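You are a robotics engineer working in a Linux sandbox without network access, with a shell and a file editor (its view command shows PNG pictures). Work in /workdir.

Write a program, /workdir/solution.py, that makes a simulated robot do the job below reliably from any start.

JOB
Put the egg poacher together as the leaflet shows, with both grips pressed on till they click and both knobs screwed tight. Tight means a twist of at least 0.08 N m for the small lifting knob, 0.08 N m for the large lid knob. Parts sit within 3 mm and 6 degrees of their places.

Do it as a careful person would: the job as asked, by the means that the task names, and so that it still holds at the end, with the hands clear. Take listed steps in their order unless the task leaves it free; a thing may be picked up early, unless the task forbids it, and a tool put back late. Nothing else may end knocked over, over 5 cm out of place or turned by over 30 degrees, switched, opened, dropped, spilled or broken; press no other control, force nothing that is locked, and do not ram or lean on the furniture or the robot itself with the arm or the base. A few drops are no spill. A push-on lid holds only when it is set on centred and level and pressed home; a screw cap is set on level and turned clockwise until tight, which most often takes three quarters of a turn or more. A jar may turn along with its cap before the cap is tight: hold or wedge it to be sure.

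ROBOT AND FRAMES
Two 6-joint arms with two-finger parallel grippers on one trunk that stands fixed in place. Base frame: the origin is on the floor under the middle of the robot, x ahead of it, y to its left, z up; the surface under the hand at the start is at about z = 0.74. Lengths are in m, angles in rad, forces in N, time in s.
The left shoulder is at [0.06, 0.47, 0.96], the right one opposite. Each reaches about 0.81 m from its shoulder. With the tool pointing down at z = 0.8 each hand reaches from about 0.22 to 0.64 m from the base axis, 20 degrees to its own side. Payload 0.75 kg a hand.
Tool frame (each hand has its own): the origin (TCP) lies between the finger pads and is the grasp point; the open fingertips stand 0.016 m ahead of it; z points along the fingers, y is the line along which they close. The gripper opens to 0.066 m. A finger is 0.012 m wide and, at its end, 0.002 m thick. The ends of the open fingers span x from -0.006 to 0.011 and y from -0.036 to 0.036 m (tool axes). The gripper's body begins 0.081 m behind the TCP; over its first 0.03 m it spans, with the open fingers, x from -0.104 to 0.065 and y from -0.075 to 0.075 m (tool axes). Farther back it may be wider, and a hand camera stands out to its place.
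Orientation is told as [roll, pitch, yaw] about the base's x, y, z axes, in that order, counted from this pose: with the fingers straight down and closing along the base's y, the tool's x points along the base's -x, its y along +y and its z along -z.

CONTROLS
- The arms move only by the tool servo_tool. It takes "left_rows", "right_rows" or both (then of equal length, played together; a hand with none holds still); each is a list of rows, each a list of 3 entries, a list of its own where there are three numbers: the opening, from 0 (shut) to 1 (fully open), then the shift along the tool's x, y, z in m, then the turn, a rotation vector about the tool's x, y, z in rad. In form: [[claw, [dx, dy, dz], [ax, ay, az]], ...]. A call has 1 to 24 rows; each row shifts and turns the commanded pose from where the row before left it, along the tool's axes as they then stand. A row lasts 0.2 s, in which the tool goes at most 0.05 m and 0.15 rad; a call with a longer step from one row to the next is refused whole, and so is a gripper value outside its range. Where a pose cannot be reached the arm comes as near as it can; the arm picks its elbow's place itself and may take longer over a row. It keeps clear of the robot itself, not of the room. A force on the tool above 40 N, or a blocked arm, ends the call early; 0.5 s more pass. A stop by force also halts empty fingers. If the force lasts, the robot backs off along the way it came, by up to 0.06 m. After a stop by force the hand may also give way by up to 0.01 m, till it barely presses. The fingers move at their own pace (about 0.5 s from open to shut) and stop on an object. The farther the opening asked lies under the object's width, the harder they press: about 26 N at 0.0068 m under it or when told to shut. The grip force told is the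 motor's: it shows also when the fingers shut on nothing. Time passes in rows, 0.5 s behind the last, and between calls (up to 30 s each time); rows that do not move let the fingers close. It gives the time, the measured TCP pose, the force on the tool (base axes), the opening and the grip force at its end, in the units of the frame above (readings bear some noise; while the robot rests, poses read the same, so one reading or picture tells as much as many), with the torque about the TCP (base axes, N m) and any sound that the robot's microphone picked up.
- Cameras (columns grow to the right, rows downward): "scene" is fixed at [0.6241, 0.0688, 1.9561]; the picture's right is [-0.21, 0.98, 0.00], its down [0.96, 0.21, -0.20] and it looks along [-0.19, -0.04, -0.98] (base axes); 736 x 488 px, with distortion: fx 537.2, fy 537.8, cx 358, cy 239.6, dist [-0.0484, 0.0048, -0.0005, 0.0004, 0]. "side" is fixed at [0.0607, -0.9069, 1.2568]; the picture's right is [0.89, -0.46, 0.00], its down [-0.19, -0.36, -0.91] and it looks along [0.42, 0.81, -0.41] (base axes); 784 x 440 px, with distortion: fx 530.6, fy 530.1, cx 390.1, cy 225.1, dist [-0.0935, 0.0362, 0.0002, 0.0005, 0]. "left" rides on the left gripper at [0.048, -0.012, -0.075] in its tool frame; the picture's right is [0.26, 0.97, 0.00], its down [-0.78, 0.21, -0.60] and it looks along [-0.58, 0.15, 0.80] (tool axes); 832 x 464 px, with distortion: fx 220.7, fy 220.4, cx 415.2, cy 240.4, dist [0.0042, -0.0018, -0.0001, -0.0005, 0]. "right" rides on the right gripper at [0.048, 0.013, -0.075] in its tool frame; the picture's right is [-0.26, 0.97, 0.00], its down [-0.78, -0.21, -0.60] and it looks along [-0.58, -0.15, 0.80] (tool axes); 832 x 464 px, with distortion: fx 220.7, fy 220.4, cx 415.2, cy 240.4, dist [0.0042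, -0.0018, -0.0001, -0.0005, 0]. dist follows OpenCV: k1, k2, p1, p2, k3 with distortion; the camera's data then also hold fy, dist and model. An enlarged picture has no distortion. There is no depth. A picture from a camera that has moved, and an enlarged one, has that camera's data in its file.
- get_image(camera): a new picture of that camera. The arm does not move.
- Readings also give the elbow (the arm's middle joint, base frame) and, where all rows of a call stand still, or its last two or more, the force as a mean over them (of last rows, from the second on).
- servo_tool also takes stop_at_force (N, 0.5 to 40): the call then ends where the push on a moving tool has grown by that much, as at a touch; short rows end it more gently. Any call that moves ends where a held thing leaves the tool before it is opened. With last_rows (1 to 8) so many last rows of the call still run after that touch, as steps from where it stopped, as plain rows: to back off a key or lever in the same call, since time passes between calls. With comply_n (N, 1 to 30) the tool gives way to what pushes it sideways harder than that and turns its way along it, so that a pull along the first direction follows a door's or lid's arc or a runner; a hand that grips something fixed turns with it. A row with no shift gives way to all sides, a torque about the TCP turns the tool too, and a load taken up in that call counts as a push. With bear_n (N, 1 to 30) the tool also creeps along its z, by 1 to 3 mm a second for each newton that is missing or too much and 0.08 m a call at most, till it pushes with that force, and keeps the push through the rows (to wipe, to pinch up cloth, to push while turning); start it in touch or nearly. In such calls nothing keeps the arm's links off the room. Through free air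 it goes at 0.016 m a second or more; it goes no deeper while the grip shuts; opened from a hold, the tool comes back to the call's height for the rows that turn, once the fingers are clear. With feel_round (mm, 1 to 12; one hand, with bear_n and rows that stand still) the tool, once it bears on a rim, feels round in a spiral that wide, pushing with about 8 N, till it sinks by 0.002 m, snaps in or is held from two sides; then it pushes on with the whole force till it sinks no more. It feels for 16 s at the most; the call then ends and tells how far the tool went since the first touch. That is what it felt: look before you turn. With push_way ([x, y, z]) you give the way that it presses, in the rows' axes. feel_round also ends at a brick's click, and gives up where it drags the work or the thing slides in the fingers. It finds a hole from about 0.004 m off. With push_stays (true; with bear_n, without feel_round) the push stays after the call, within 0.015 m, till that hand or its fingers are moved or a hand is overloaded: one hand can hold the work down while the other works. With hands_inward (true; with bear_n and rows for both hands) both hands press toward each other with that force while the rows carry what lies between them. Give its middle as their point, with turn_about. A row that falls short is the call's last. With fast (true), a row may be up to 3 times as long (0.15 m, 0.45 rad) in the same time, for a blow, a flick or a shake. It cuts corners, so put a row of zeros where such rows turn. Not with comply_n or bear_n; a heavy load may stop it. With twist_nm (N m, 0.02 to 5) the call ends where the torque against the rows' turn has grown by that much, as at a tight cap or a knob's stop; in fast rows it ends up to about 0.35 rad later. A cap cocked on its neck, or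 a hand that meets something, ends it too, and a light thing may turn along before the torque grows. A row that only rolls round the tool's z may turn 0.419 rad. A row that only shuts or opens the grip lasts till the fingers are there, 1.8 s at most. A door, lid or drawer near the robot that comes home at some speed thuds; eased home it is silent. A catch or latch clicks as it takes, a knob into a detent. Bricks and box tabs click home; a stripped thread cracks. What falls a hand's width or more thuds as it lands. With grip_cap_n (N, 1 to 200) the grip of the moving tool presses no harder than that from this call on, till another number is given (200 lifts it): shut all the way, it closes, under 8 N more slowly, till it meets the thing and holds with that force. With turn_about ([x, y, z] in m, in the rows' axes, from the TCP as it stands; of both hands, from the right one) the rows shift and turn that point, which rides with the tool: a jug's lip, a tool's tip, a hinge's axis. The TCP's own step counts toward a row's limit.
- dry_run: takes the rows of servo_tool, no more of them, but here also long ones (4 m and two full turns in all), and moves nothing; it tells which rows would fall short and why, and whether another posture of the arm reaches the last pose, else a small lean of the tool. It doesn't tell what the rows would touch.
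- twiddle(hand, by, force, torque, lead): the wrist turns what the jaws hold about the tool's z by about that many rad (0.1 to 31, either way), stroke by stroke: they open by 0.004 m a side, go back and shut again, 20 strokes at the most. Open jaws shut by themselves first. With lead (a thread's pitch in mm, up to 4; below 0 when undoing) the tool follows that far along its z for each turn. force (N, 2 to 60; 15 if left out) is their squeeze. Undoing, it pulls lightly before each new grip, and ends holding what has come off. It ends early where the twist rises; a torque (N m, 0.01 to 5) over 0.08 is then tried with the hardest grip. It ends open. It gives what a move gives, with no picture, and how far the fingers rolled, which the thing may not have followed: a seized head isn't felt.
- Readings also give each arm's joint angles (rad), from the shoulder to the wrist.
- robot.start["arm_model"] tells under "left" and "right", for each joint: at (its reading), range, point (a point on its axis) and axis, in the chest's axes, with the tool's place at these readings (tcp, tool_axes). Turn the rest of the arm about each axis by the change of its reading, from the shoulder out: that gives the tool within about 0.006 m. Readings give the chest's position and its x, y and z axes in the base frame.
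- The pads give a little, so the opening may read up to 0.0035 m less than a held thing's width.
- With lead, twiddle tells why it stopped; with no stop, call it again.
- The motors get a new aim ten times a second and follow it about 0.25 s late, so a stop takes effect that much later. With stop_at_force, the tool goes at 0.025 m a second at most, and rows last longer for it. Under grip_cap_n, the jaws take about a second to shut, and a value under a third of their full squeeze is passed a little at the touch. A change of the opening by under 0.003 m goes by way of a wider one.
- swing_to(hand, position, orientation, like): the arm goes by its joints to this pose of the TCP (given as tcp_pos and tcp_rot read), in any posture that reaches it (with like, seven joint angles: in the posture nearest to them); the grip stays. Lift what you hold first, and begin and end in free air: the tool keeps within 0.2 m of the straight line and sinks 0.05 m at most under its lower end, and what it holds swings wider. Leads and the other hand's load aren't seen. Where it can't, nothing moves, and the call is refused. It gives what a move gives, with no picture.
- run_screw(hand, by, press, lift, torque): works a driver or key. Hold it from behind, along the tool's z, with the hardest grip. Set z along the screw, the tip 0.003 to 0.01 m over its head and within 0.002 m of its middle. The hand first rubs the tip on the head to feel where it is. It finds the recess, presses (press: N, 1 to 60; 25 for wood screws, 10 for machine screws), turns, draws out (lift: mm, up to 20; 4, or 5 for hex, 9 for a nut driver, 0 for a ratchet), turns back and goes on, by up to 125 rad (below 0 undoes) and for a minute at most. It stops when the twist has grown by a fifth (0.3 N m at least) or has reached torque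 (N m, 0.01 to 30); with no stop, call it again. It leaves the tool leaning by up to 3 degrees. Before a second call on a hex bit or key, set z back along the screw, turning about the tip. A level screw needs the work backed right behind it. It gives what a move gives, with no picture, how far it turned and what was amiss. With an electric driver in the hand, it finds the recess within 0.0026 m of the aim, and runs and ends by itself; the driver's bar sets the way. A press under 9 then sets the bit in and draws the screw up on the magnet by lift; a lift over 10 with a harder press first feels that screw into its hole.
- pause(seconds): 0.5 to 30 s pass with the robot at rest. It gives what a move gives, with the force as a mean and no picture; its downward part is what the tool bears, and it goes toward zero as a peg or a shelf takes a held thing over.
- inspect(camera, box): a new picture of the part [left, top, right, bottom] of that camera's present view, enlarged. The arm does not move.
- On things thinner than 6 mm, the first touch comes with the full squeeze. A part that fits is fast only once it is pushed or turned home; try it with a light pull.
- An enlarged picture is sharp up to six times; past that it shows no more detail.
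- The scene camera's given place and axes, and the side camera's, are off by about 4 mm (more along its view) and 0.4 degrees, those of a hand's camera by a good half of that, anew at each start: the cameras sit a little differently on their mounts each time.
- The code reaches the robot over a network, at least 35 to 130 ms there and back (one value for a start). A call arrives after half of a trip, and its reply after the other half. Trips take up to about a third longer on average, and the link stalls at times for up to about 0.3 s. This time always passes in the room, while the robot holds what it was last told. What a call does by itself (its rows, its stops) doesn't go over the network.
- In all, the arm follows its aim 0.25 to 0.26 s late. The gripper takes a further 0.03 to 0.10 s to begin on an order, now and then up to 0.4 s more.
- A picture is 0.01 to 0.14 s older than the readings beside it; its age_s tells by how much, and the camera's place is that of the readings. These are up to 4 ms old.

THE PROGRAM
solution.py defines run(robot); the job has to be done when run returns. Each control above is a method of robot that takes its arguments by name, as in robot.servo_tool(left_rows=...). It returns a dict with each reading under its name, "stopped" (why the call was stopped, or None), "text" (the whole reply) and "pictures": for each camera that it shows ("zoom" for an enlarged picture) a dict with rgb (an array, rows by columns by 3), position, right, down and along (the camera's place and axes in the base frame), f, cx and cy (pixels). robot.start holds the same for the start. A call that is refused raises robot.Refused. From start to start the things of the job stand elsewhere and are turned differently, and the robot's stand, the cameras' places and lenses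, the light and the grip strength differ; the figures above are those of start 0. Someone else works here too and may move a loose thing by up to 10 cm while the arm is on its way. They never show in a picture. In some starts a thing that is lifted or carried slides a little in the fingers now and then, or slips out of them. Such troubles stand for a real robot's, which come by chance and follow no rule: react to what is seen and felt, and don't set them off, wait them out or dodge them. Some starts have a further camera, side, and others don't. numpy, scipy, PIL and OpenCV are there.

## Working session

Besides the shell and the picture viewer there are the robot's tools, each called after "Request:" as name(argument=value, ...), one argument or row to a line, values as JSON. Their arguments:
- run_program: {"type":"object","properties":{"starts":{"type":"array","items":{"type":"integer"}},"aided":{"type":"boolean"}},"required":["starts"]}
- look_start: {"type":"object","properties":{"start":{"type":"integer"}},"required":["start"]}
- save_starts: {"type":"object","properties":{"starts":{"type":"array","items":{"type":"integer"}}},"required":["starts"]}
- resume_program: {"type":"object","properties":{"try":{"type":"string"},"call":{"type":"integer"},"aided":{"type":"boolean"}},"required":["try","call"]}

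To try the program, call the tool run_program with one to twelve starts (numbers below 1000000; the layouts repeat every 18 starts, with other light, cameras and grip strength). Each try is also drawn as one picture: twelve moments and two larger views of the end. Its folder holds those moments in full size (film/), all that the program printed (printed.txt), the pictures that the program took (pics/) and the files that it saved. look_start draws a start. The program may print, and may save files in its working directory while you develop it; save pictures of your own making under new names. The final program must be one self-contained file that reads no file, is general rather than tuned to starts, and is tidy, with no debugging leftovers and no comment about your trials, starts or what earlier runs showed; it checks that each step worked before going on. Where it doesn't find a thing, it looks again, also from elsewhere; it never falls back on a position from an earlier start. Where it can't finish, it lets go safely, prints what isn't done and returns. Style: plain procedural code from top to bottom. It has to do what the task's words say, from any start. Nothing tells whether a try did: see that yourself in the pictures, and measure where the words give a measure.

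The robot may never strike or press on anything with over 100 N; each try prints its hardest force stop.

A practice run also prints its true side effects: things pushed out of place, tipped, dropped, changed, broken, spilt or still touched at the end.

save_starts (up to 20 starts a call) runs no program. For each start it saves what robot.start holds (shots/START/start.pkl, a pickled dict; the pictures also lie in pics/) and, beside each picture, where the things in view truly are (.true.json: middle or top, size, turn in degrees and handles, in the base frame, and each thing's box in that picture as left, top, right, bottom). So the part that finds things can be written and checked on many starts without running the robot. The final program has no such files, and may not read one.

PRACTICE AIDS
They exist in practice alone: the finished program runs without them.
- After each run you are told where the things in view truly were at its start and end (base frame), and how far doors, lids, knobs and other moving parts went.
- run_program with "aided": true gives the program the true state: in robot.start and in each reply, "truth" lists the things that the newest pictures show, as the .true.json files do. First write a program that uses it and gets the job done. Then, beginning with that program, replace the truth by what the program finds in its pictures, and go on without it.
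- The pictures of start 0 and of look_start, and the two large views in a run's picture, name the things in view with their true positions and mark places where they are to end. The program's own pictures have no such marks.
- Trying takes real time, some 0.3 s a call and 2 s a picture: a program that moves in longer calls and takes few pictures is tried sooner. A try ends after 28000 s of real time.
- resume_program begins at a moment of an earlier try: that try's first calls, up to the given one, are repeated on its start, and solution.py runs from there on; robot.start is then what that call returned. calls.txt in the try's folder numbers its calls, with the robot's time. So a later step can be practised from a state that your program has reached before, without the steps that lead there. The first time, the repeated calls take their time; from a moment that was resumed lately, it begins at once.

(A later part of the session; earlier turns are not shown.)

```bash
    raise Mishap("cannot see the " + ", ".join(name for name in needed if name not in known()))


def slot_faces(shot, name):
    """For each long face of a grip that a picture shows well: its outward normal, and how clearly a slot is in it.

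    The face looks different just inside and just outside each end of a slot.
    """
    pose, middle, faces = pose_of(name), SHAPES["grip"]["middle"], []
    view = inverse(pose_of(shot["camera"])) @ pose
    for out in np.array([(13, 0, 0), (-13, 0, 0), (0, 0, 11), (0, 0, -11)]) * MM:
        across = np.linspace(-6, 6, 25)[:, None] * MM * np.cross(unit(out), [0, 1, 0])
        pixels = project(shot, carry(view, middle + out + across + grid([0], (-0.025, -0.017, 0.017, 0.025))[:, None]))
        if unit(out) @ unit((inverse(view)[:3, 3] - middle - out) * [1, 0, 1]) > 0.3 and inside(shot, pixels).all():
            light = np.log(sample(cv2.blur(shot["image"][..., 0], (3, 3)), pixels) + 8)
            darker = light[[0, 3]] - light[[1, 2]]
            faces.append((pose[:3, :3] @ unit(out), np.min(darker.max(1) - np.median(darker, 1))))
    return faces


EOF
cat > src/i_hands.py <<'EOF'
# ---------------------------------------------------------------- taking parts and putting them down

# How each kind of part is lowered onto its seat, and any part onto the board: the heights (mm) at which it is lined
# up, the one at which it strikes if it is off, the one that it has to reach, and the pushes (N) that take it there.
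DESCENTS = {"grip": ((19, 15.5), 13, 0, (5, 9, 13, 17)), "cup": ((30, 15, 7), 7, 1, (0,)),
            "plate": ((27, 20), 15, 0, (3,)), "lid": ((20, 11), 7, 0, (3,)), "board": ((18, 10), 10, 0, (0,)),
            "small knob": ((16, 12), 9.5, 5.5, (4,)), "large knob": ((16, 12), 9.5, 5.5, (4,))}

# Where a part is tried, one spot after the other, around the place where its seat is believed to be.
PECKS = [0.45 * MM * np.sqrt(max(count - 1, 0)) * turn_z(2.4 * count)[:, 0] for count in range(18)]


def nearby(point):
    return [name for name in known(THINGS[1:]) if length((place_of(name) - point)[:2]) < 0.28]


def glance(hand, *names, closely=False):
    """Fits all that is near to pictures from the hand, and from above if a large part is named; returns the views."""
    views, near = [], nearby(place_of(hand))
    for name in [name for name in names if name in LARGE][:1]:
        views.append(observe(close_up("scene", name, pose_of(name)), near))
    views.append(observe(look(hand), near + [hand]))
    if closely:
        views.append(observe(look_closely(hand, carry(pose_of(hand), FINGERTIP) - 0.012 * UP, 0.045), near + [hand]))
    return views


def expect(views, *names):
    for name in known(names):
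        if fit_of(name, *views, unseen=1) < 0.42:
            raise Mishap(f"the {name} is not where it should be")


def examine(hand, name):
    """Looks at a part that is to be taken, allowing that a cup's tab or a knob's foot may point another way."""
    kind = KIND[name]
    doubt(name, LOOSE)
    views = glance(hand, name)
    if name in CUPS + KNOBS and fit_of(name, *views) > 0.3:
        shot = close_up(hand, name, pose_of(name))
        fit, before = try_fit(shot, name)[0], snapshot()
        if name in CUPS:
            other = placings(shot, kind, spun(kind, pose_of(name), 1), 0, 1.5 * MM)[0]
        else:
            other = turned_about_middle(kind, pose_of(name), np.pi * pose_of(name)[:3, 0])
        change = inverse(pose_of(name)) @ other
        belief["value"][name] = belief["value"][name] @ change
        doubt(name, LOOSE)
        better = try_fit(shot, name)[0] if length(turn_vector(change[:3, :3])) > 6 * DEG else 0
        dbg("  other", name, "%.2f %.2f" % (fit, better), np.round(turn_vector(change[:3, :3]) / DEG))
        if better < fit + (0.04 if name in CUPS else 0.1):
            recall(before)
        views = [observe(shot, [name])]
    if fit_of(name, *views) < POOR_FIT:
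        forget(name)
        raise Mishap(f"the {name} is not where it was")


def held_by(hand):
    return [name for name in known() if belief["holder"][name] == hand]


def holds(hand, name):
    return -3.6 * MM < grip_width(hand) - width_of(name) < 2 * MM and grip_width(hand) > 1.5 * MM


def take(hand, name, hold):
    """Picks the part up in this hold and lifts it a little."""
    planned = pose_of(name)
    park(OTHER[hand])
    travel(hand, backed(planned @ hold, 0.06), opening=opening_at(name, planned @ hold))
    for height in (0.024, 0.02):
        examine(hand, name)
        change = gap(planned, pose_of(name))
        if length(change[:3]) > 0.015 or length(change[3:]) > 15 * DEG:
            raise Mishap(f"the {name} lies otherwise than planned")
        settle(hand, backed(pose_of(name) @ hold, height), 5 * MM)
    settle(hand, pose_of(name) @ hold, 1.3 * MM)
    drive[hand]["load width"] = width_of(name)
    hand_over(name, hand, HANDLED)
    play(hand, [], opening=0)
    if holds(hand, name):
        go(hand, shifted(pose_of(hand), 0.02 * UP), 0.01)
    if not holds(hand, name):
        raise Mishap(f"the fingers missed the {name}")
    check_load(hand, name)


def check_load(hand, name, base=None, closely=False):
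    """Sees how the part sits in the fingers now, and where its base is."""
    doubt(name, SLIDING)
    expect(glance(hand, name, base, closely=closely), name, base)


def opening_at(name, pose):
    """An opening that frees the part and keeps the fingers off its neighbours."""
    around = obstacles(name)
    roomy = [spare for spare in (16 * MM, 11 * MM) if clearance(pose, width_of(name) + spare, around)[0] > 1.9 * MM]
    return width_of(name) + max(roomy, default=7 * MM)


def withdraw(hand):
    go(hand, within_reach(hand, backed(pose_of(hand), 0.045)), 0.012)


def jostled(base):
    """Allows for the base, and what it stands on, having been pushed a little."""
    while base:
        doubt(base, LOOSE)
        base = belief["holder"][base]


def convey(hand, name, goal):
    """Carries a part to the goal, no higher than it takes to clear what stands on the way."""
    heights, corners = relief(standing(name), 6), hand_solids(width_of(name))["corners"]
    points = np.concatenate([sheet_points(solid[face], 0.02) for solid in corners for face in BLOCK_FACES]
                            + [carry(belief["value"][name], skin(KIND[name])[::5])])
    path = [pose_of(hand), *map(off_walls, straight_path(hand, pose_of(hand), goal, 0.02))]
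    levels = [pose[2, 3] + max(0, 0.018 + np.max(heights[cells(swept)] - swept[:, 2]))
              for pose in path for swept in [carry(pose, points)]]
    levels = np.minimum(np.maximum.accumulate(levels), np.maximum.accumulate(levels[::-1])[::-1])
    stops = [within_reach(hand, shifted(pose, (levels[max(index - 1, 0):index + 2].max() - pose[2, 3]) * UP))
             for index, pose in enumerate(path)]
    follow(hand, [joints_for(hand, pose) for a, b in zip([path[0], *stops], [*stops, goal])
                  for pose in straight_path(hand, a, b, 0.025)])


def lower(hand, name, base, seat):
    """Brings a held part onto a seat on its base, or with no base to a pose in the world.

    Where it strikes instead of going in, it is lifted, looked at and tried again a little to the side.
    """
    heights, mouth, depth, pushes = DESCENTS[KIND[name] if base else "board"]

    def place(height, shift=0):
        return shifted((level(pose_of(base)) if base else frame()) @ seat, height * MM * UP + shift)

    def tool(height, shift=0):
        return place(height, shift) @ inverse(belief["value"][name])

    def height_now():
        return (place_of(name)[2] - place(0)[2, 3]) / MM

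    convey(hand, name, tool(heights[0] + 15))
    check_load(hand, name, base)
    drive["heard"] = ""
    for shift in PECKS:
        go(hand, tool(heights[0]), 0.008)
        check_load(hand, name, base, closely=name in FASTENED)
        for height in heights[1:]:
            settle(hand, tool(height, shift), 1.2 * MM if base else 3 * MM, place(height, shift)[:3, 3])
        rep("lined", hand, name, place(0))
        for height in (mouth - 3, mouth - 4.5):
            if height_now() > mouth - 1.8 and push_felt(hand) < 7:
                go(hand, tool(height, shift), 0.002, place(height, shift)[:3, 3], push=0)
                rep("enter", hand, name, place(0))
        jostled(base)
        if height_now() > mouth - 1.8 and base:
            continue
        for push in pushes:
            if "snap" not in drive["heard"] and push_felt(hand) < 18:
                go(hand, tool(depth, shift), 0.003, place(depth, shift)[:3, 3], push=push)
                rep("push%d" % push, hand, name, place(0))
        if "snap" in drive["heard"] or not base:
            return
        check_load(hand, name, base, closely=name in FASTENED)
        rep("seated", hand, name, place(0))
        if name not in GRIPS and height_now() < depth + 2.2:
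            return
    raise Mishap(f"the {name} does not go in")


def deliver(hand, name, hold, base, seat):
    if name not in held_by(hand):
        take(hand, name, hold)
    dbg("inhand", gap(inverse(hold), belief["value"][name]) / UN, grip_width(hand))
    lower(hand, name, base, seat)
    jostled(base)
    opening = opening_at(name, pose_of(hand))
    hand_over(name, base, HANDLED)
    if "snap" in drive["heard"] and name in GRIPS:
        believe(name, seat, np.repeat([0.15 * MM, 0.2 * DEG], 3), base)
    if not base:
        forget(name)
    play(hand, [], opening=opening)
    withdraw(hand)


def put_on_board(name, seats=()):
    cost, hand, hold, goal = plan_rest(name, seats)
    dbg("REST", name, hand, "cost %.1f" % cost, goal[:3, 3] / MM, round(tilt(pose_of(name)) / DEG), round(tilt(goal) / DEG))
    if cost > USABLE:
        raise Mishap(f"no hand can move the {name}")
    deliver(hand, name, hold, None, goal)
    survey(name)


def recover():
    """Frees the hands that hold nothing and finds all parts anew."""
    for hand in HANDS:
        for name in held_by(hand):
            if not holds(hand, name):
                forget(name)
        if not held_by(hand) and drive[hand]["opening"] == 0:
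            play(hand, [], opening=grip_width(hand) + 0.01)
        if not held_by(hand) and place_of(hand)[2] < TRAVEL_Z:
            withdraw(hand)
    survey()


EOF
python3 - <<'EOF'
from ed import *
sub('a_','TIPPED = 28 * DEG','TIPPED = 45 * DEG')
sub('j_','"pan", 149.7, 50.5','"pan", 150, 50.7')
sub('b_','side * 149.7, 0, 57','side * 150, 0, 57')
between('j_','def set_on','def get_bearings','''def set_on(name, limits, biases=0):
    """Takes a part to a seat, by way of the board if need be, and checks it against the limits of its seat_miss."""
    cost, hand, hold, index = plan_move(name, seat_poses(name), biases)
    if cost > 2 * EASY:
        put_on_board(name, seat_poses(name))
        stand_upright(name)
        cost, hand, hold, index = plan_move(name, seat_poses(name), biases)
    if cost > USABLE:
        raise Mishap(f"no hand can bring the {name} to its place")
    dbg("PLAN", name, hand, "cost %.1f pitch %.0f" % (cost, np.arctan2(-hold[2, 0], -hold[2, 2]) / DEG))
    base, seats = free_seats(name)
    deliver(hand, name, hold, base, seats[index])
    fit = fit_of(name, *glance(hand, base), unseen=1)
    dbg("MISS", name, seat_miss(name) / UN[1:5], drive["heard"])
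    if name not in GRIPS and (fit < 0.42 or np.any(np.abs(seat_miss(name)) > np.multiply(limits, [MM, MM, DEG, DEG]))):
        hand_over(name, None, HANDLED)
        if fit < 0.6:
            forget(name)
        raise Mishap(f"the {name} does not sit in its place")


''')
sub('j_','''    survey()
    for hand in HANDS:
        for place, yaw''','''    survey("board", *LARGE)
    for hand in HANDS:
        for place, yaw''')
between('j_','            faces += slot_faces','def stroke','''            examine(hand, name)
            faces += slot_faces(close_up(hand, name, pose_of(name)), name)
    dbg("FACES", [(f.round(1).tolist(), round(float(c), 2)) for f, c in faces])
    pose = pose_of(name)

    def likelihood(roll):
        slot = -(pose[:3, :3] @ turn([0, roll, 0]))[:, 2]
        return sum(2.5 * clear - 0.4 for out, clear in faces if out @ slot > 0.7) - 0.1 * slot[2] + 0.15 * np.cos(2 * roll)

    pose = turned_about_middle("grip", pose, max(np.radians([0, 90, 180, 270]), key=likelihood) * pose[:3, 1])
    belief["value"][name] = pose @ frame(axes=turn_z(np.pi * (pose[2, 0] < -0.7)))


def stand_upright(name):
    """Finds a part if it is missing, and rights it if it has fallen over."""
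    if name not in known():
        survey(name)
    for _ in range(6):
        if name in GRIPS and belief["holder"][name] is None:
            find_slot(name)
        if not posture(name):
            return
        put_on_board(name)
    raise Mishap(f"the {name} does not stay upright")


def fit_grip(name):
    if not mounted(name):
        stand_upright(name)
        set_on(name, (3, 3, 6, 6))


def fit_cover(name):
    """Lays the plate or the lid into the pan."""
    if not mounted(name):
        stand_upright(name)
        set_on(name, (4, 2.5, 1.5, 180))


''')
between('j_','    glance(hand, name)\n    settle(hand, frame(place_of(name) + 0.018','    settle(hand, frame(place_of(name) + 0.018','''    expect(glance(hand, "pan"), "pan")
''')
between('j_','def fit_knob','        believe(name, frame((height','''def rescue_knob(name):
    """Takes the plate out again if the knob has fallen through it, and the knob out of the pan."""
    def in_pan():
        return length((place_of(name) - place_of("pan"))[:2]) < 0.11 and belief["holder"][name] is None

    if mounted("plate") and (name not in known() or in_pan() and relief(standing(name), 1)[
            cells(carry(pose_of(name), SHAPES[name]["middle"]))] < place_of("plate")[2]):
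        if name in known():
            forget(name)
        put_on_board("plate", seat_poses("plate"))
    stand_upright(name)
    if in_pan() and not mounted("plate"):
        put_on_board(name, seat_poses("plate"))
        stand_upright(name)
    fit_cover("plate")


def fit_knob(name):
    base, _, height, _, _ = SEATS[name]
    if not mounted(name):
        if base == "plate":
            rescue_knob(name)
        stand_upright(name)
        set_on(name, (3, 8.5, 8, 180))
''')
between('j_','        if glance(hand, base).get','            raise Mishap(f"the {name} came off','''        views = glance(hand, base)
        expect(views, "pan")
        if fit_of(name, *views, unseen=1) < 0.3:
            forget(name)
''')
sub('j_','''        if angle < 1.5 * DEG and length(offset) < (1.2 + count / 12) * MM:''','''        if angle < 1.5 * DEG and length(offset) < (1.2 + count / 4) * MM:''')
sub('j_','''        glance(hand, name)
        angle -= turned''','''        expect(glance(hand, name), name)
        angle -= turned''')
between('j_','        # The far holes come first','        biases =','''        for name in loose:
            stand_upright(name)
        # The far holes come first, since the near ones stay within reach when the plate turns.
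''')
between('j_','        set_on(name, (30, 15','    raise Mishap("the cups','''        set_on(name, (4, 3, 5, 20), biases[name])
''')
sub('j_','''reversed(range(8)):
        try:
            if attempts_left < 7:''','''reversed(range(ATTEMPTS)):
        try:
            if attempts_left < ATTEMPTS - 1:''')
sub('j_','TIGHT_TWIST = 0.16\n','TIGHT_TWIST = 0.16\nATTEMPTS = 10\n')
sub('j_','''                stand_on_board(name)
            if drive''','''                put_on_board(name)
            if drive''')
between('devtail.py','def save_overlay','_persist = persist','''def save_overlay(shot, lines, label):
    im = np.uint8(255*(shot['image'][:, :, ::-1]/255).clip(0, 1)**0.75).copy()
    for n, l in lines.items():
        for p, w in zip(l['pixels'], l['on edge']):
            cv2.circle(im, tuple(np.int32(p*16)), 10, (0, 255, 0) if w > 0.25 else (255, 0, 255), -1, cv2.LINE_AA, 4)
    os.makedirs("ov", exist_ok=True); cv2.imwrite("ov/%03d.jpg" % DEV["n"], im, [1, 92])
_observe = observe
def observe(shot, names):
    before = {n: pose_of(n) for n in names}; L = _observe(shot, names)
    dbg("  obs", shot["camera"][:5].strip() + "Z" * (not shot["dist"].any()), "; ".join("%s %.2f/%d" % (n, l["on edge"].mean(), 10*l["share"]) + (" d%s" % np.round(gap(before[n], pose_of(n))/UN, 1) if np.abs(gap(before[n], pose_of(n))/UN).max() > 0.8 else "") for n, l in L.items()))
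    save_overlay(shot, L, "")
    return L
''')
EOF
cat t9.py | head -40; ./mk.sh
```

```text
from dev import *
def dataset(key):
    run,s=key.split(':'); s=int(s)
    if run=='4':
        L=load(key); start=L[0][1]; parked=L[5][1]; zooms=[r['pictures']['zoom'] for n,r,c in L[7:20]]; ov=parked['pictures']['scene']; parked=L[4][1]
    else:
        R=records('%03d_start%d'%(int(run),s)); start=dict(R[0][2]); start['pictures']={k:unpack(p) for k,p in start['pictures'].items()}
        parked=[r for n,kw,r in R if n=='get_image' and kw['camera']=='scene'][0]; ov=unpack(parked['pictures']['scene']); parked=R[2][2]
        zooms=[unpack(r['pictures']['zoom']) for n,kw,r in R[:40] if n=='inspect' and kw['camera']=='scene']
    return start,parked,ov,zooms,named(shot_start(s%18)[1])
def look(camera,box):
    c=(np.array(box[:2])+box[2:])/2; sc=736/(box[2]-box[0]); x=(c-[OV['cx'],OV['cy']])/OV['f']
    z=min(ZS,key=lambda z:length((np.array([368,243])-[z['cx'],z['cy']])/z['f']-x)+0.05*abs(np.log(z['f']/OV['f']/sc)))
    global LAST,NZ; LAST=make_shot('scene',z); NZ+=1; return LAST
import dev; dev.look=look
def db(*a):
    global DB; DB=a
dev.dbg=db
_fl=dev.fit_lines
def fl(shot,names):
    r=_fl(shot,names); shot['n']=shot.get('n',0)+1
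    if shot['n']%2==0 and r.get(names[0],0)<0.86: ims.append(overlay(shot,k=1,label='%s %s %.2f'%(key,names[0],r.get(names[0],0))))
    return r
dev.fit_lines=fl
if __name__=='__main__':
  ims=[]
  for key in sys.argv[1:]:
    start,parked,OV,ZS,T=dataset(key); start_belief(start); take_reading(parked); ov=make_shot('scene',OV); LAST=ov; print(key); out=[]
    for n in THINGS:
        t=time.process_time(); NZ=0; find(ov,n,known()); f=float(DB[2])
        if n not in known(): out.append('%s NOT FOUND'%n); continue
        P=pose_of(n); m=min((x for k,x in T.items() if KIND[k]==KIND[n]),key=lambda x:length(np.array(x['centre'])[:2]-P[:2,3]))
        per={'cup':360,'plate':60,'board':90}.get(KIND[n],180); c=carry(P,UP*m['size'][2]/2)
        out.append('%s %.2f z%d %s %.0f t%.0f'%(n,f,NZ,np.round((c-m['centre'])/MM).astype(int),0 if len(YAWS[KIND[n]])==1 else wrapped(heading(P)/DEG-m['yaw'],per),tilt(P)/DEG-m['tilt']))
    print('; '.join(out))
  sheet(ims[:20],'v/a.png',4,440)
```

```bash
cd /workdir && wc -l src/*.py && cat mk.sh d.sh && ls runs | tail -20
```

```text
  107 src/a_base.py
  178 src/b_shapes.py
   54 src/c_arm.py
  183 src/d_filter.py
  298 src/e_vision.py
  171 src/f_motion.py
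  262 src/g_plan.py
  179 src/h_find.py
  210 src/i_hands.py
  312 src/j_job.py
 1954 total
#!/bin/bash
# mk.sh [experiment.py]: dev build of solution.py
cd /workdir; ( echo 'import os; os.environ["OMP_NUM_THREADS"]=os.environ["OPENBLAS_NUM_THREADS"]="1"'; cat src/*.py $1 devtail.py ) > solution.py; python3 -c "import solution"
#!/bin/bash
# d.sh 014:1 [dir]: compact debug log;  K=regex keeps only those things in obs lines
sed -E 's/ +/ /g; s/\[ /[/g; s/ \]/]/g; s/ camera//; s/(cup|grip) ([0-9])/\1\2/g; s/small knob/sk/g; s/large knob/lk/g; s/-0\.([] ])/0\1/g; s/([0-9])\.([] ])/\1\2/g' ${2:-/workdir/runs}/${1/:/_start}/dbg.txt | grep -v CHECKPOINT | python3 -c "
import sys,re,os
K=os.environ.get('K','.')
for l in sys.stdin:
    m=re.match(r'(.* obs \w+ )(.*)',l)
    if m: l=m[1]+'; '.join(p for p in m[2].split('; ') if re.match(K,p))
    print(l.rstrip()[:240])
" 2>/dev/null
006_start5
007_start0
008_start0
009_start0
010_start0
011_start0
012_start15
012_start4
012_start9
013_start4
013_start6
013_start9
014_start1
014_start10
014_start15
014_start2
014_start3
014_start5
014_start7
014_start8
```

```bash
cd /workdir && cat src/a_base.py src/b_shapes.py src/c_arm.py
```

```text
"""Puts the egg poacher together: grips, cup plate, lifting knob, six cups, lid, lid knob.

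The parts are found by fitting their outlines to pictures. One Kalman filter holds the poses of the parts and
cameras and the errors of both arms, so that every picture from a hand also tells where that hand truly is.
"""
import functools
import itertools

import cv2
import numpy as np
from scipy.linalg import block_diag, eigh
from scipy.spatial.transform import Rotation

cv2.setNumThreads(1)

MM = 0.001
DEG = np.pi / 180
UP = np.array([0.0, 0.0, 1.0])
HANDS = ("left", "right")
SIDE = {"left": 1, "right": -1}
OTHER = {"left": "right", "right": "left"}
TABLE_Z = 0.740
BOARD_Z = 0.752
TIPPED = 45 * DEG


class Mishap(Exception):
    """Something is not as the step expects it."""


# ---------------------------------------------------------------- poses

def turn(vector):
    return cv2.Rodrigues(np.asarray(vector, float))[0]


def turn_z(angle):
    return turn([0, 0, angle])


def turn_vector(matrix):
    return Rotation.from_matrix(matrix).as_rotvec()


def frame(place=(0, 0, 0), axes=np.eye(3)):
    pose = np.eye(4)
    pose[:3, :3], pose[:3, 3] = axes, place
    return pose


def inverse(pose):
    return frame(-pose[:3, :3].T @ pose[:3, 3], pose[:3, :3].T)


def carry(pose, points):
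    return np.asarray(points) @ pose[:3, :3].T + pose[:3, 3]


def nudged(pose, change):
    """The pose shifted by change[:3] and turned about its own origin by change[3:]."""
    return frame(pose[:3, 3] + change[:3], turn(change[3:]) @ pose[:3, :3])


def shifted(pose, shift):
    return frame(pose[:3, 3] + shift, pose[:3, :3])


def gap(pose, goal):
    """The change that nudges pose to goal."""
    return np.r_[goal[:3, 3] - pose[:3, 3], turn_vector(goal[:3, :3] @ pose[:3, :3].T)]


def lever(offset):
    """Maps a small change at one point of a body to the same change at a point that lies offset away."""
    matrix = np.eye(6)
    matrix[:3, 3:] = [[0, offset[2], -offset[1]], [-offset[2], 0, offset[0]], [offset[1], -offset[0], 0]]
    return matrix


def length(vectors):
    return np.linalg.norm(vectors, axis=-1)


def unit(vectors):
    return vectors / np.maximum(length(vectors), 1e-12)[..., None]


def wrapped(angle, period=2 * np.pi):
    return (angle + period / 2) % period - period / 2


def heading(pose):
    return np.arctan2(pose[1, 0] - pose[0, 1], pose[0, 0] + pose[1, 1])


def tilt(pose):
    return np.arccos(np.clip(pose[2, 2], -1, 1))


def level(pose):
    return frame(pose[:3, 3], turn_z(heading(pose)))


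def grid(xs, ys, z=0.0):
    return np.array([(x, y, z) for x in xs for y in ys])


# ---------------------------------------------------------------- shapes (given in mm)

def lathe(profile, sharp=(), at=(0, 0), holes=()):
    """A turned surface. The profile (radius, height) runs up the outside; sharp lists corners that show as lines."""
    points = np.array(profile, float) * MM
    steps = np.diff(points, axis=0)
    return {"points": points, "normals": unit(np.c_[steps[:, 1], -steps[:, 0]]), "sharp": sharp,
            "at": np.array([*at, 0.0]) * MM, "holes": holes}


BLOCK_SIGNS = np.array(list(itertools.product((-1, 1), repeat=3)))
BLOCK_FACES = [np.flatnonzero(BLOCK_SIGNS[:, axis] == sign) for axis in range(3) for sign in (-1, 1)]
BLOCK_EDGES = [(*np.intersect1d(BLOCK_FACES[a], BLOCK_FACES[b]), a, b)
               for a, b in itertools.combinations(range(6), 2) if a // 2 != b // 2]


def block(corners, rounding=0.0, tracked=True):
    """A solid with six faces, swollen by the rounding; its corners come in the order of BLOCK_SIGNS."""
    corners = np.array(corners, float) * MM
    middles = np.array([corners[face].mean(0) for face in BLOCK_FACES])
    normals = unit(np.array([np.cross(corners[f[3]] - corners[f[0]], corners[f[2]] - corners[f[1]])
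                             for f in BLOCK_FACES]))
    normals *= np.sign(np.sum(normals * (middles - corners.mean(0)), 1))[:, None]
    return {"corners": corners, "normals": normals, "offsets": np.sum(normals * middles, 1),
            "rounding": rounding * MM, "tracked": tracked}


def box(middle, size, rounding=0.0, tracked=True):
    return block(np.array(middle) + BLOCK_SIGNS * (np.array(size) / 2 - rounding), rounding, tracked)


def shape(lathes=(), blocks=(), tint=None):
    points = [part["at"] + [r, 0, z] for part in lathes for r, z in part["points"]]
    points += [corner for part in blocks for corner in part["corners"]]
    middle = UP * (np.max(points, 0) + np.min(points, 0)) / 2
    return {"lathes": lathes, "blocks": blocks, "tint": tint, "middle": middle,
            "radius": length(np.array(points) - middle).max() + 3 * MM}


FINGER_BLADE = [(-18.3, 4.6, -31.4), (-1.55, 0, 15.5), (-18.3, 19.8, -31.4), (-1.55, 1.9, 15.5),
                (18.4, 4.6, -31.4), (8.35, 0, 15.5), (18.4, 19.8, -31.4), (8.35, 1.9, 15.5)]


def fingers(width):
    """The shape of a hand's fingers in its tool frame."""
    half, blocks = width / MM / 2, [box((0, 0, -80), (40, 160, 20), tracked=False)]
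    for side in (-1, 1):
        blocks += [block((np.array(FINGER_BLADE) + [0, half, 0]) * [1, side, 1]),
                   box((15, side * (half + 15), -44), (20, 21, 20), tracked=False),
                   box((-3, side * (half + 16), -52), (46, 22, 38), tracked=False)]
    return shape(blocks=blocks)


@functools.lru_cache
def hand_solids(width):
    """The blocks that make up a whole hand, stacked; the tracked ones are the fingers' blades."""
    body = [((52, 0, -80), (20, 44, 22)), ((-55, 0, -112), (100, 48, 56)), ((0, 0, -155), (70, 110, 150))]
    blocks = fingers(width)["blocks"] + [box(middle, size, tracked=False) for middle, size in body]
    return {key: np.array([part[key] for part in blocks]) for key in blocks[0]}


HOLE_RADIUS = 30.4
HOLE_ANGLES = np.radians(range(30, 360, 60))
HOLES = [(76 * np.cos(angle), 76 * np.sin(angle)) for angle in HOLE_ANGLES]
SHAPES = {
    "board": shape(blocks=[box((0, 0, 6), (350, 900, 12), 2.5)], tint="light"),
    "pan": shape([lathe([(0, 0), (106.5, 0), (112.6, 6), (112.6, 43), (119.8, 45), (119.8, 62), (124, 63.7), (124, 64),
                         (119, 64), (117, 61), (117, 47), (110, 47), (110, 8), (106, 4), (0, 4)],
                        sharp=(7, 8, 10, 11, 13))],
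                 [part for side in (-1, 1) for part in (box((side * 139.3, 0, 50.2), (46, 53.9, 3.4), 0.6),
                                                        box((side * 150, 0, 57), (5.4, 39.8, 13), 0.8))]),
    "plate": shape([lathe([(0, 0), (115.3, 0), (115.3, 2.9), (9.8, 2.9), (9.8, 14.2), (8.8, 15.2), (2.9, 15.2),
                           (2.9, 24), (2, 25), (0, 25)], sharp=(2,), holes=HOLES)]
                   + [lathe([(HOLE_RADIUS + 0.1, 2.9), (HOLE_RADIUS, 2.9), (HOLE_RADIUS, 0), (HOLE_RADIUS + 0.1, 0)],
                            sharp=(1,), at=at) for at in HOLES]),
    "lid": shape([lathe([(113, 0), (116, 0), (116, 8), (123.9, 9.2), (123.9, 9.6), (115.7, 11.6), (115.7, 21.1),
                         (112.7, 21.3), (113, 0), (116, 0)], sharp=(4, 6, 7)),
                  lathe([(0, 48.2), (10.8, 48.2), (10.8, 59.8), (9.8, 60.8), (2.9, 60.8), (2.9, 68.8), (2, 69.8),
                         (0, 69.8)])]),
    "cup": shape([lathe([(0, 0), (16.7, 0), (23.3, 6), (28, 17), (29, 27.3), (34.9, 27.3), (34.9, 29.1), (27.4, 29.1),
                         (25.5, 17), (21, 7), (16, 2), (0, 2)], sharp=(6, 7))],
                 [box((31, 0, 37.9), (3.7, 15.8, 20), 1)], "yellow"),
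    "grip": shape(blocks=[box((0, 0, 11), (26, 70, 22), 4.2)], tint="red"),
    "small knob": shape([lathe([(0, 0), (9, 0), (9, 4.6), (13, 10.2), (13, 23), (10, 26), (0, 26)], sharp=(5,))],
                        tint="red"),
    "large knob": shape([lathe([(0, 0), (10.5, 0), (10.5, 5), (20, 10.4), (20, 24.8), (17, 28), (0, 28)], sharp=(5,))],
                        tint="grey"),
}


def spread(start, end, spacing):
    count = int(np.clip(length(end - start) / spacing, 1, 40))
    return start + (np.arange(count)[:, None] + 0.5) / count * (end - start)


def lathe_lines(part, eye, spacing):
    """Yields points, directions and outward normals of the lines that show from the eye, and which are outline."""
    points, normals, eye = part["points"], part["normals"], eye - part["at"]
    for index in range(1, len(points) - 1):
        (radius, height), before, after = points[index], normals[index - 1], normals[index]
        if before[0] * after[1] - before[1] * after[0] <= 0 and index not in part["sharp"]:
            continue
        angles = np.linspace(0, 2 * np.pi, int(np.clip(2 * np.pi * radius / spacing, 6, 240)), endpoint=False)
        out = np.c_[np.cos(angles), np.sin(angles), 0 * angles]
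        faces = [n[0] * (out @ eye - radius) + n[1] * (eye[2] - height) > 0 for n in (before, after)]
        outline = faces[0] != faces[1]
        shown = faces[0] | faces[1] if index in part["sharp"] else outline
        out, mean = out[shown], unit(before + after)
        yield (part["at"] + radius * out + height * UP, out[:, [1, 0, 2]] * [-1, 1, 0], mean[0] * out + mean[1] * UP,
               outline[shown])
    for start, end, normal in zip(points, points[1:], normals):
        if normal[0] < 0.1 or length(end - start) < 3 * MM:
            continue
        cosine = (start[0] + normal[1] * (start[1] - eye[2]) / normal[0]) / max(length(eye[:2]), 1e-9)
        for sign in (-1, 1) if abs(cosine) < 0.95 else ():
            angle = np.arctan2(eye[1], eye[0]) + sign * np.arccos(cosine)
            out = np.array([np.cos(angle), np.sin(angle), 0])
            low, high = start[0] * out + start[1] * UP, end[0] * out + end[1] * UP
            yield part["at"] + spread(low, high, spacing), unit(high - low), normal[0] * out + normal[1] * UP, True


def block_lines(part, eye, spacing, alone):
    faces = part["normals"] @ eye > part["offsets"] + part["rounding"]
    for first, second, a, b in BLOCK_EDGES if part["tracked"] else ():
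        if faces[a] != faces[b]:
            start, end = part["corners"][first], part["corners"][second]
            out = unit(np.cross(end - start, start - eye))
            out *= np.sign(out @ (part["normals"][a] + part["normals"][b]))
            yield spread(start, end, spacing) + part["rounding"] * out, unit(end - start), out, alone


def shape_lines(form, eye, spacing):
    pieces = [piece for part in form["lathes"] for piece in lathe_lines(part, eye, spacing)]
    pieces += [piece for part in form["blocks"] for piece in block_lines(part, eye, spacing / 2, not form["lathes"])]
    points, ways, outs = (np.concatenate([np.broadcast_to(p[k], p[0].shape) for p in pieces]) for k in range(3))
    return points, ways, outs, np.concatenate([np.broadcast_to(p[3], len(p[0])) for p in pieces])


def lathe_hides(part, eye, rays):
    eye = eye - part["at"]
    (r0, z0), (r1, z1) = part["points"][:-1].T, part["points"][1:].T
    flat = z0 == z1
    slope = (r1 - r0) / np.where(flat, 1, z1 - z0)
    base, rise = r0 + slope * (eye[2] - z0), slope * rays[:, 2:]
    a = np.sum(rays[:, :2] ** 2, 1)[:, None] - rise ** 2
    b = (rays[:, :2] @ eye[:2])[:, None] - base * rise
    with np.errstate(invalid="ignore", divide="ignore"):
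        root = np.sqrt(b * b - a * (eye[:2] @ eye[:2] - base ** 2))
        part_way = np.stack([(-b - root) / a, (-b + root) / a])
        heights = eye[2] + part_way * rays[:, 2:]
        walls = (part_way > 0) & (part_way < 1) & ((heights - z0) * (heights - z1) < 0)
        part_way = (z0[flat] - eye[2]) / rays[:, 2:]
        spots = eye[:2] + part_way[..., None] * rays[:, None, :2]
        floors = (part_way > 0) & (part_way < 1) & ((length(spots) - r0[flat]) * (length(spots) - r1[flat]) < 0)
        for hole in part["holes"]:
            floors &= length(spots - np.array(hole) * MM) > HOLE_RADIUS * MM
    return walls.any((0, 2)) | floors.any(1)


def block_hides(part, eye, rays, margin):
    room = part["offsets"] + 0.6 * part["rounding"] + margin - part["normals"] @ eye
    pace = rays @ part["normals"].T
    part_way = room / np.where(pace == 0, 1e-12, pace)
    return np.where(pace < 0, part_way, 0).max(1).clip(0) < np.where(pace >= 0, part_way, 1).min(1).clip(max=1)


def shape_hides(form, eye, points, margin=0.0):
    """Which points the shape hides from the eye; all in the shape's frame."""
    rays = points - eye
    nearest = np.clip(rays @ (form["middle"] - eye) / np.sum(rays ** 2, 1), 0, 1)
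    hidden = length(eye + nearest[:, None] * rays - form["middle"]) < form["radius"]
    if hidden.any():
        rays = rays[hidden]
        hidden[hidden] = np.any([lathe_hides(part, eye, rays) for part in form["lathes"]]
                                + [block_hides(part, eye, rays, margin) for part in form["blocks"]], axis=0)
    return hidden


# ---------------------------------------------------------------- the arms' geometry

FULL_OPENING = 0.066
TOOL_DOWN = np.diag([-1.0, 1.0, -1.0])
SHOULDER = {hand: np.array([0.06, 0.47 * SIDE[hand], 0.96]) for hand in HANDS}
UPPER_ARM = np.array([0.0596, 0.0, 0.3])
FOREARM = 0.3
WRIST_TO_TCP = 0.1997
JOINT_AXES = np.eye(3)[[2, 1, 1, 2, 1, 2]]
JOINT_LINKS = np.array([0 * UP, UPPER_ARM, FOREARM * UP, 0 * UP, 0 * UP, WRIST_TO_TCP * UP])
JOINT_LOW = np.array([-3.054, -1.815, 0.035, -3.054, -1.833, -3.054])
JOINT_HIGH = np.array([3.054, 1.222, 3.107, 3.054, 2.199, 3.054])


def read_pose(reading, hand):
    axes = Rotation.from_euler("xyz", reading[hand + "_tcp_rot"]).as_matrix() @ TOOL_DOWN
    return frame(reading[hand + "_tcp_pos"], axes)


def read_joints(reading, hand):
    return solve_arm(hand, read_pose(reading, hand))


def arm_chain(hand, joints):
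    """A point on each joint's axis, the axes, and the tool's pose."""
    place, axes, points, ways = SHOULDER[hand], np.eye(3), [], []
    for angle, axis, link in zip(joints, JOINT_AXES, JOINT_LINKS):
        points.append(place)
        ways.append(axes @ axis)
        axes = axes @ turn(angle * axis)
        place = place + axes @ link
    return np.array(points), np.array(ways), frame(place, axes)


def arm_jacobian(hand, joints):
    points, ways, tool = arm_chain(hand, joints)
    return np.c_[np.cross(ways, tool[:3, 3] - points), ways].T


def wrist_offset(hand, pose):
    return pose[:3, 3] - WRIST_TO_TCP * pose[:3, 2] - SHOULDER[hand]


def solve_arm(hand, pose):
    """The joint angles for a tool pose, with the elbow up; the arm is stretched toward what it cannot reach."""
    wrist, upper = wrist_offset(hand, pose), length(UPPER_ARM)
    bend = np.arccos(np.clip((wrist @ wrist - upper ** 2 - FOREARM ** 2) / (2 * upper * FOREARM), -1, 1))
    slant = np.arctan2(length(wrist[:2]), wrist[2]) - np.arctan2(FOREARM * np.sin(bend), upper + FOREARM * np.cos(bend))
    waist, crank = np.arctan2(wrist[1], wrist[0]), np.arctan2(UPPER_ARM[0], UPPER_ARM[2])
    rest = (turn_z(waist) @ turn([0, slant + bend, 0])).T @ pose[:3, :3]
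    return np.array([waist, slant - crank, bend + crank, np.arctan2(rest[1, 2], rest[0, 2]),
                     np.arccos(np.clip(rest[2, 2], -1, 1)), np.arctan2(rest[2, 1], -rest[2, 0])])
```

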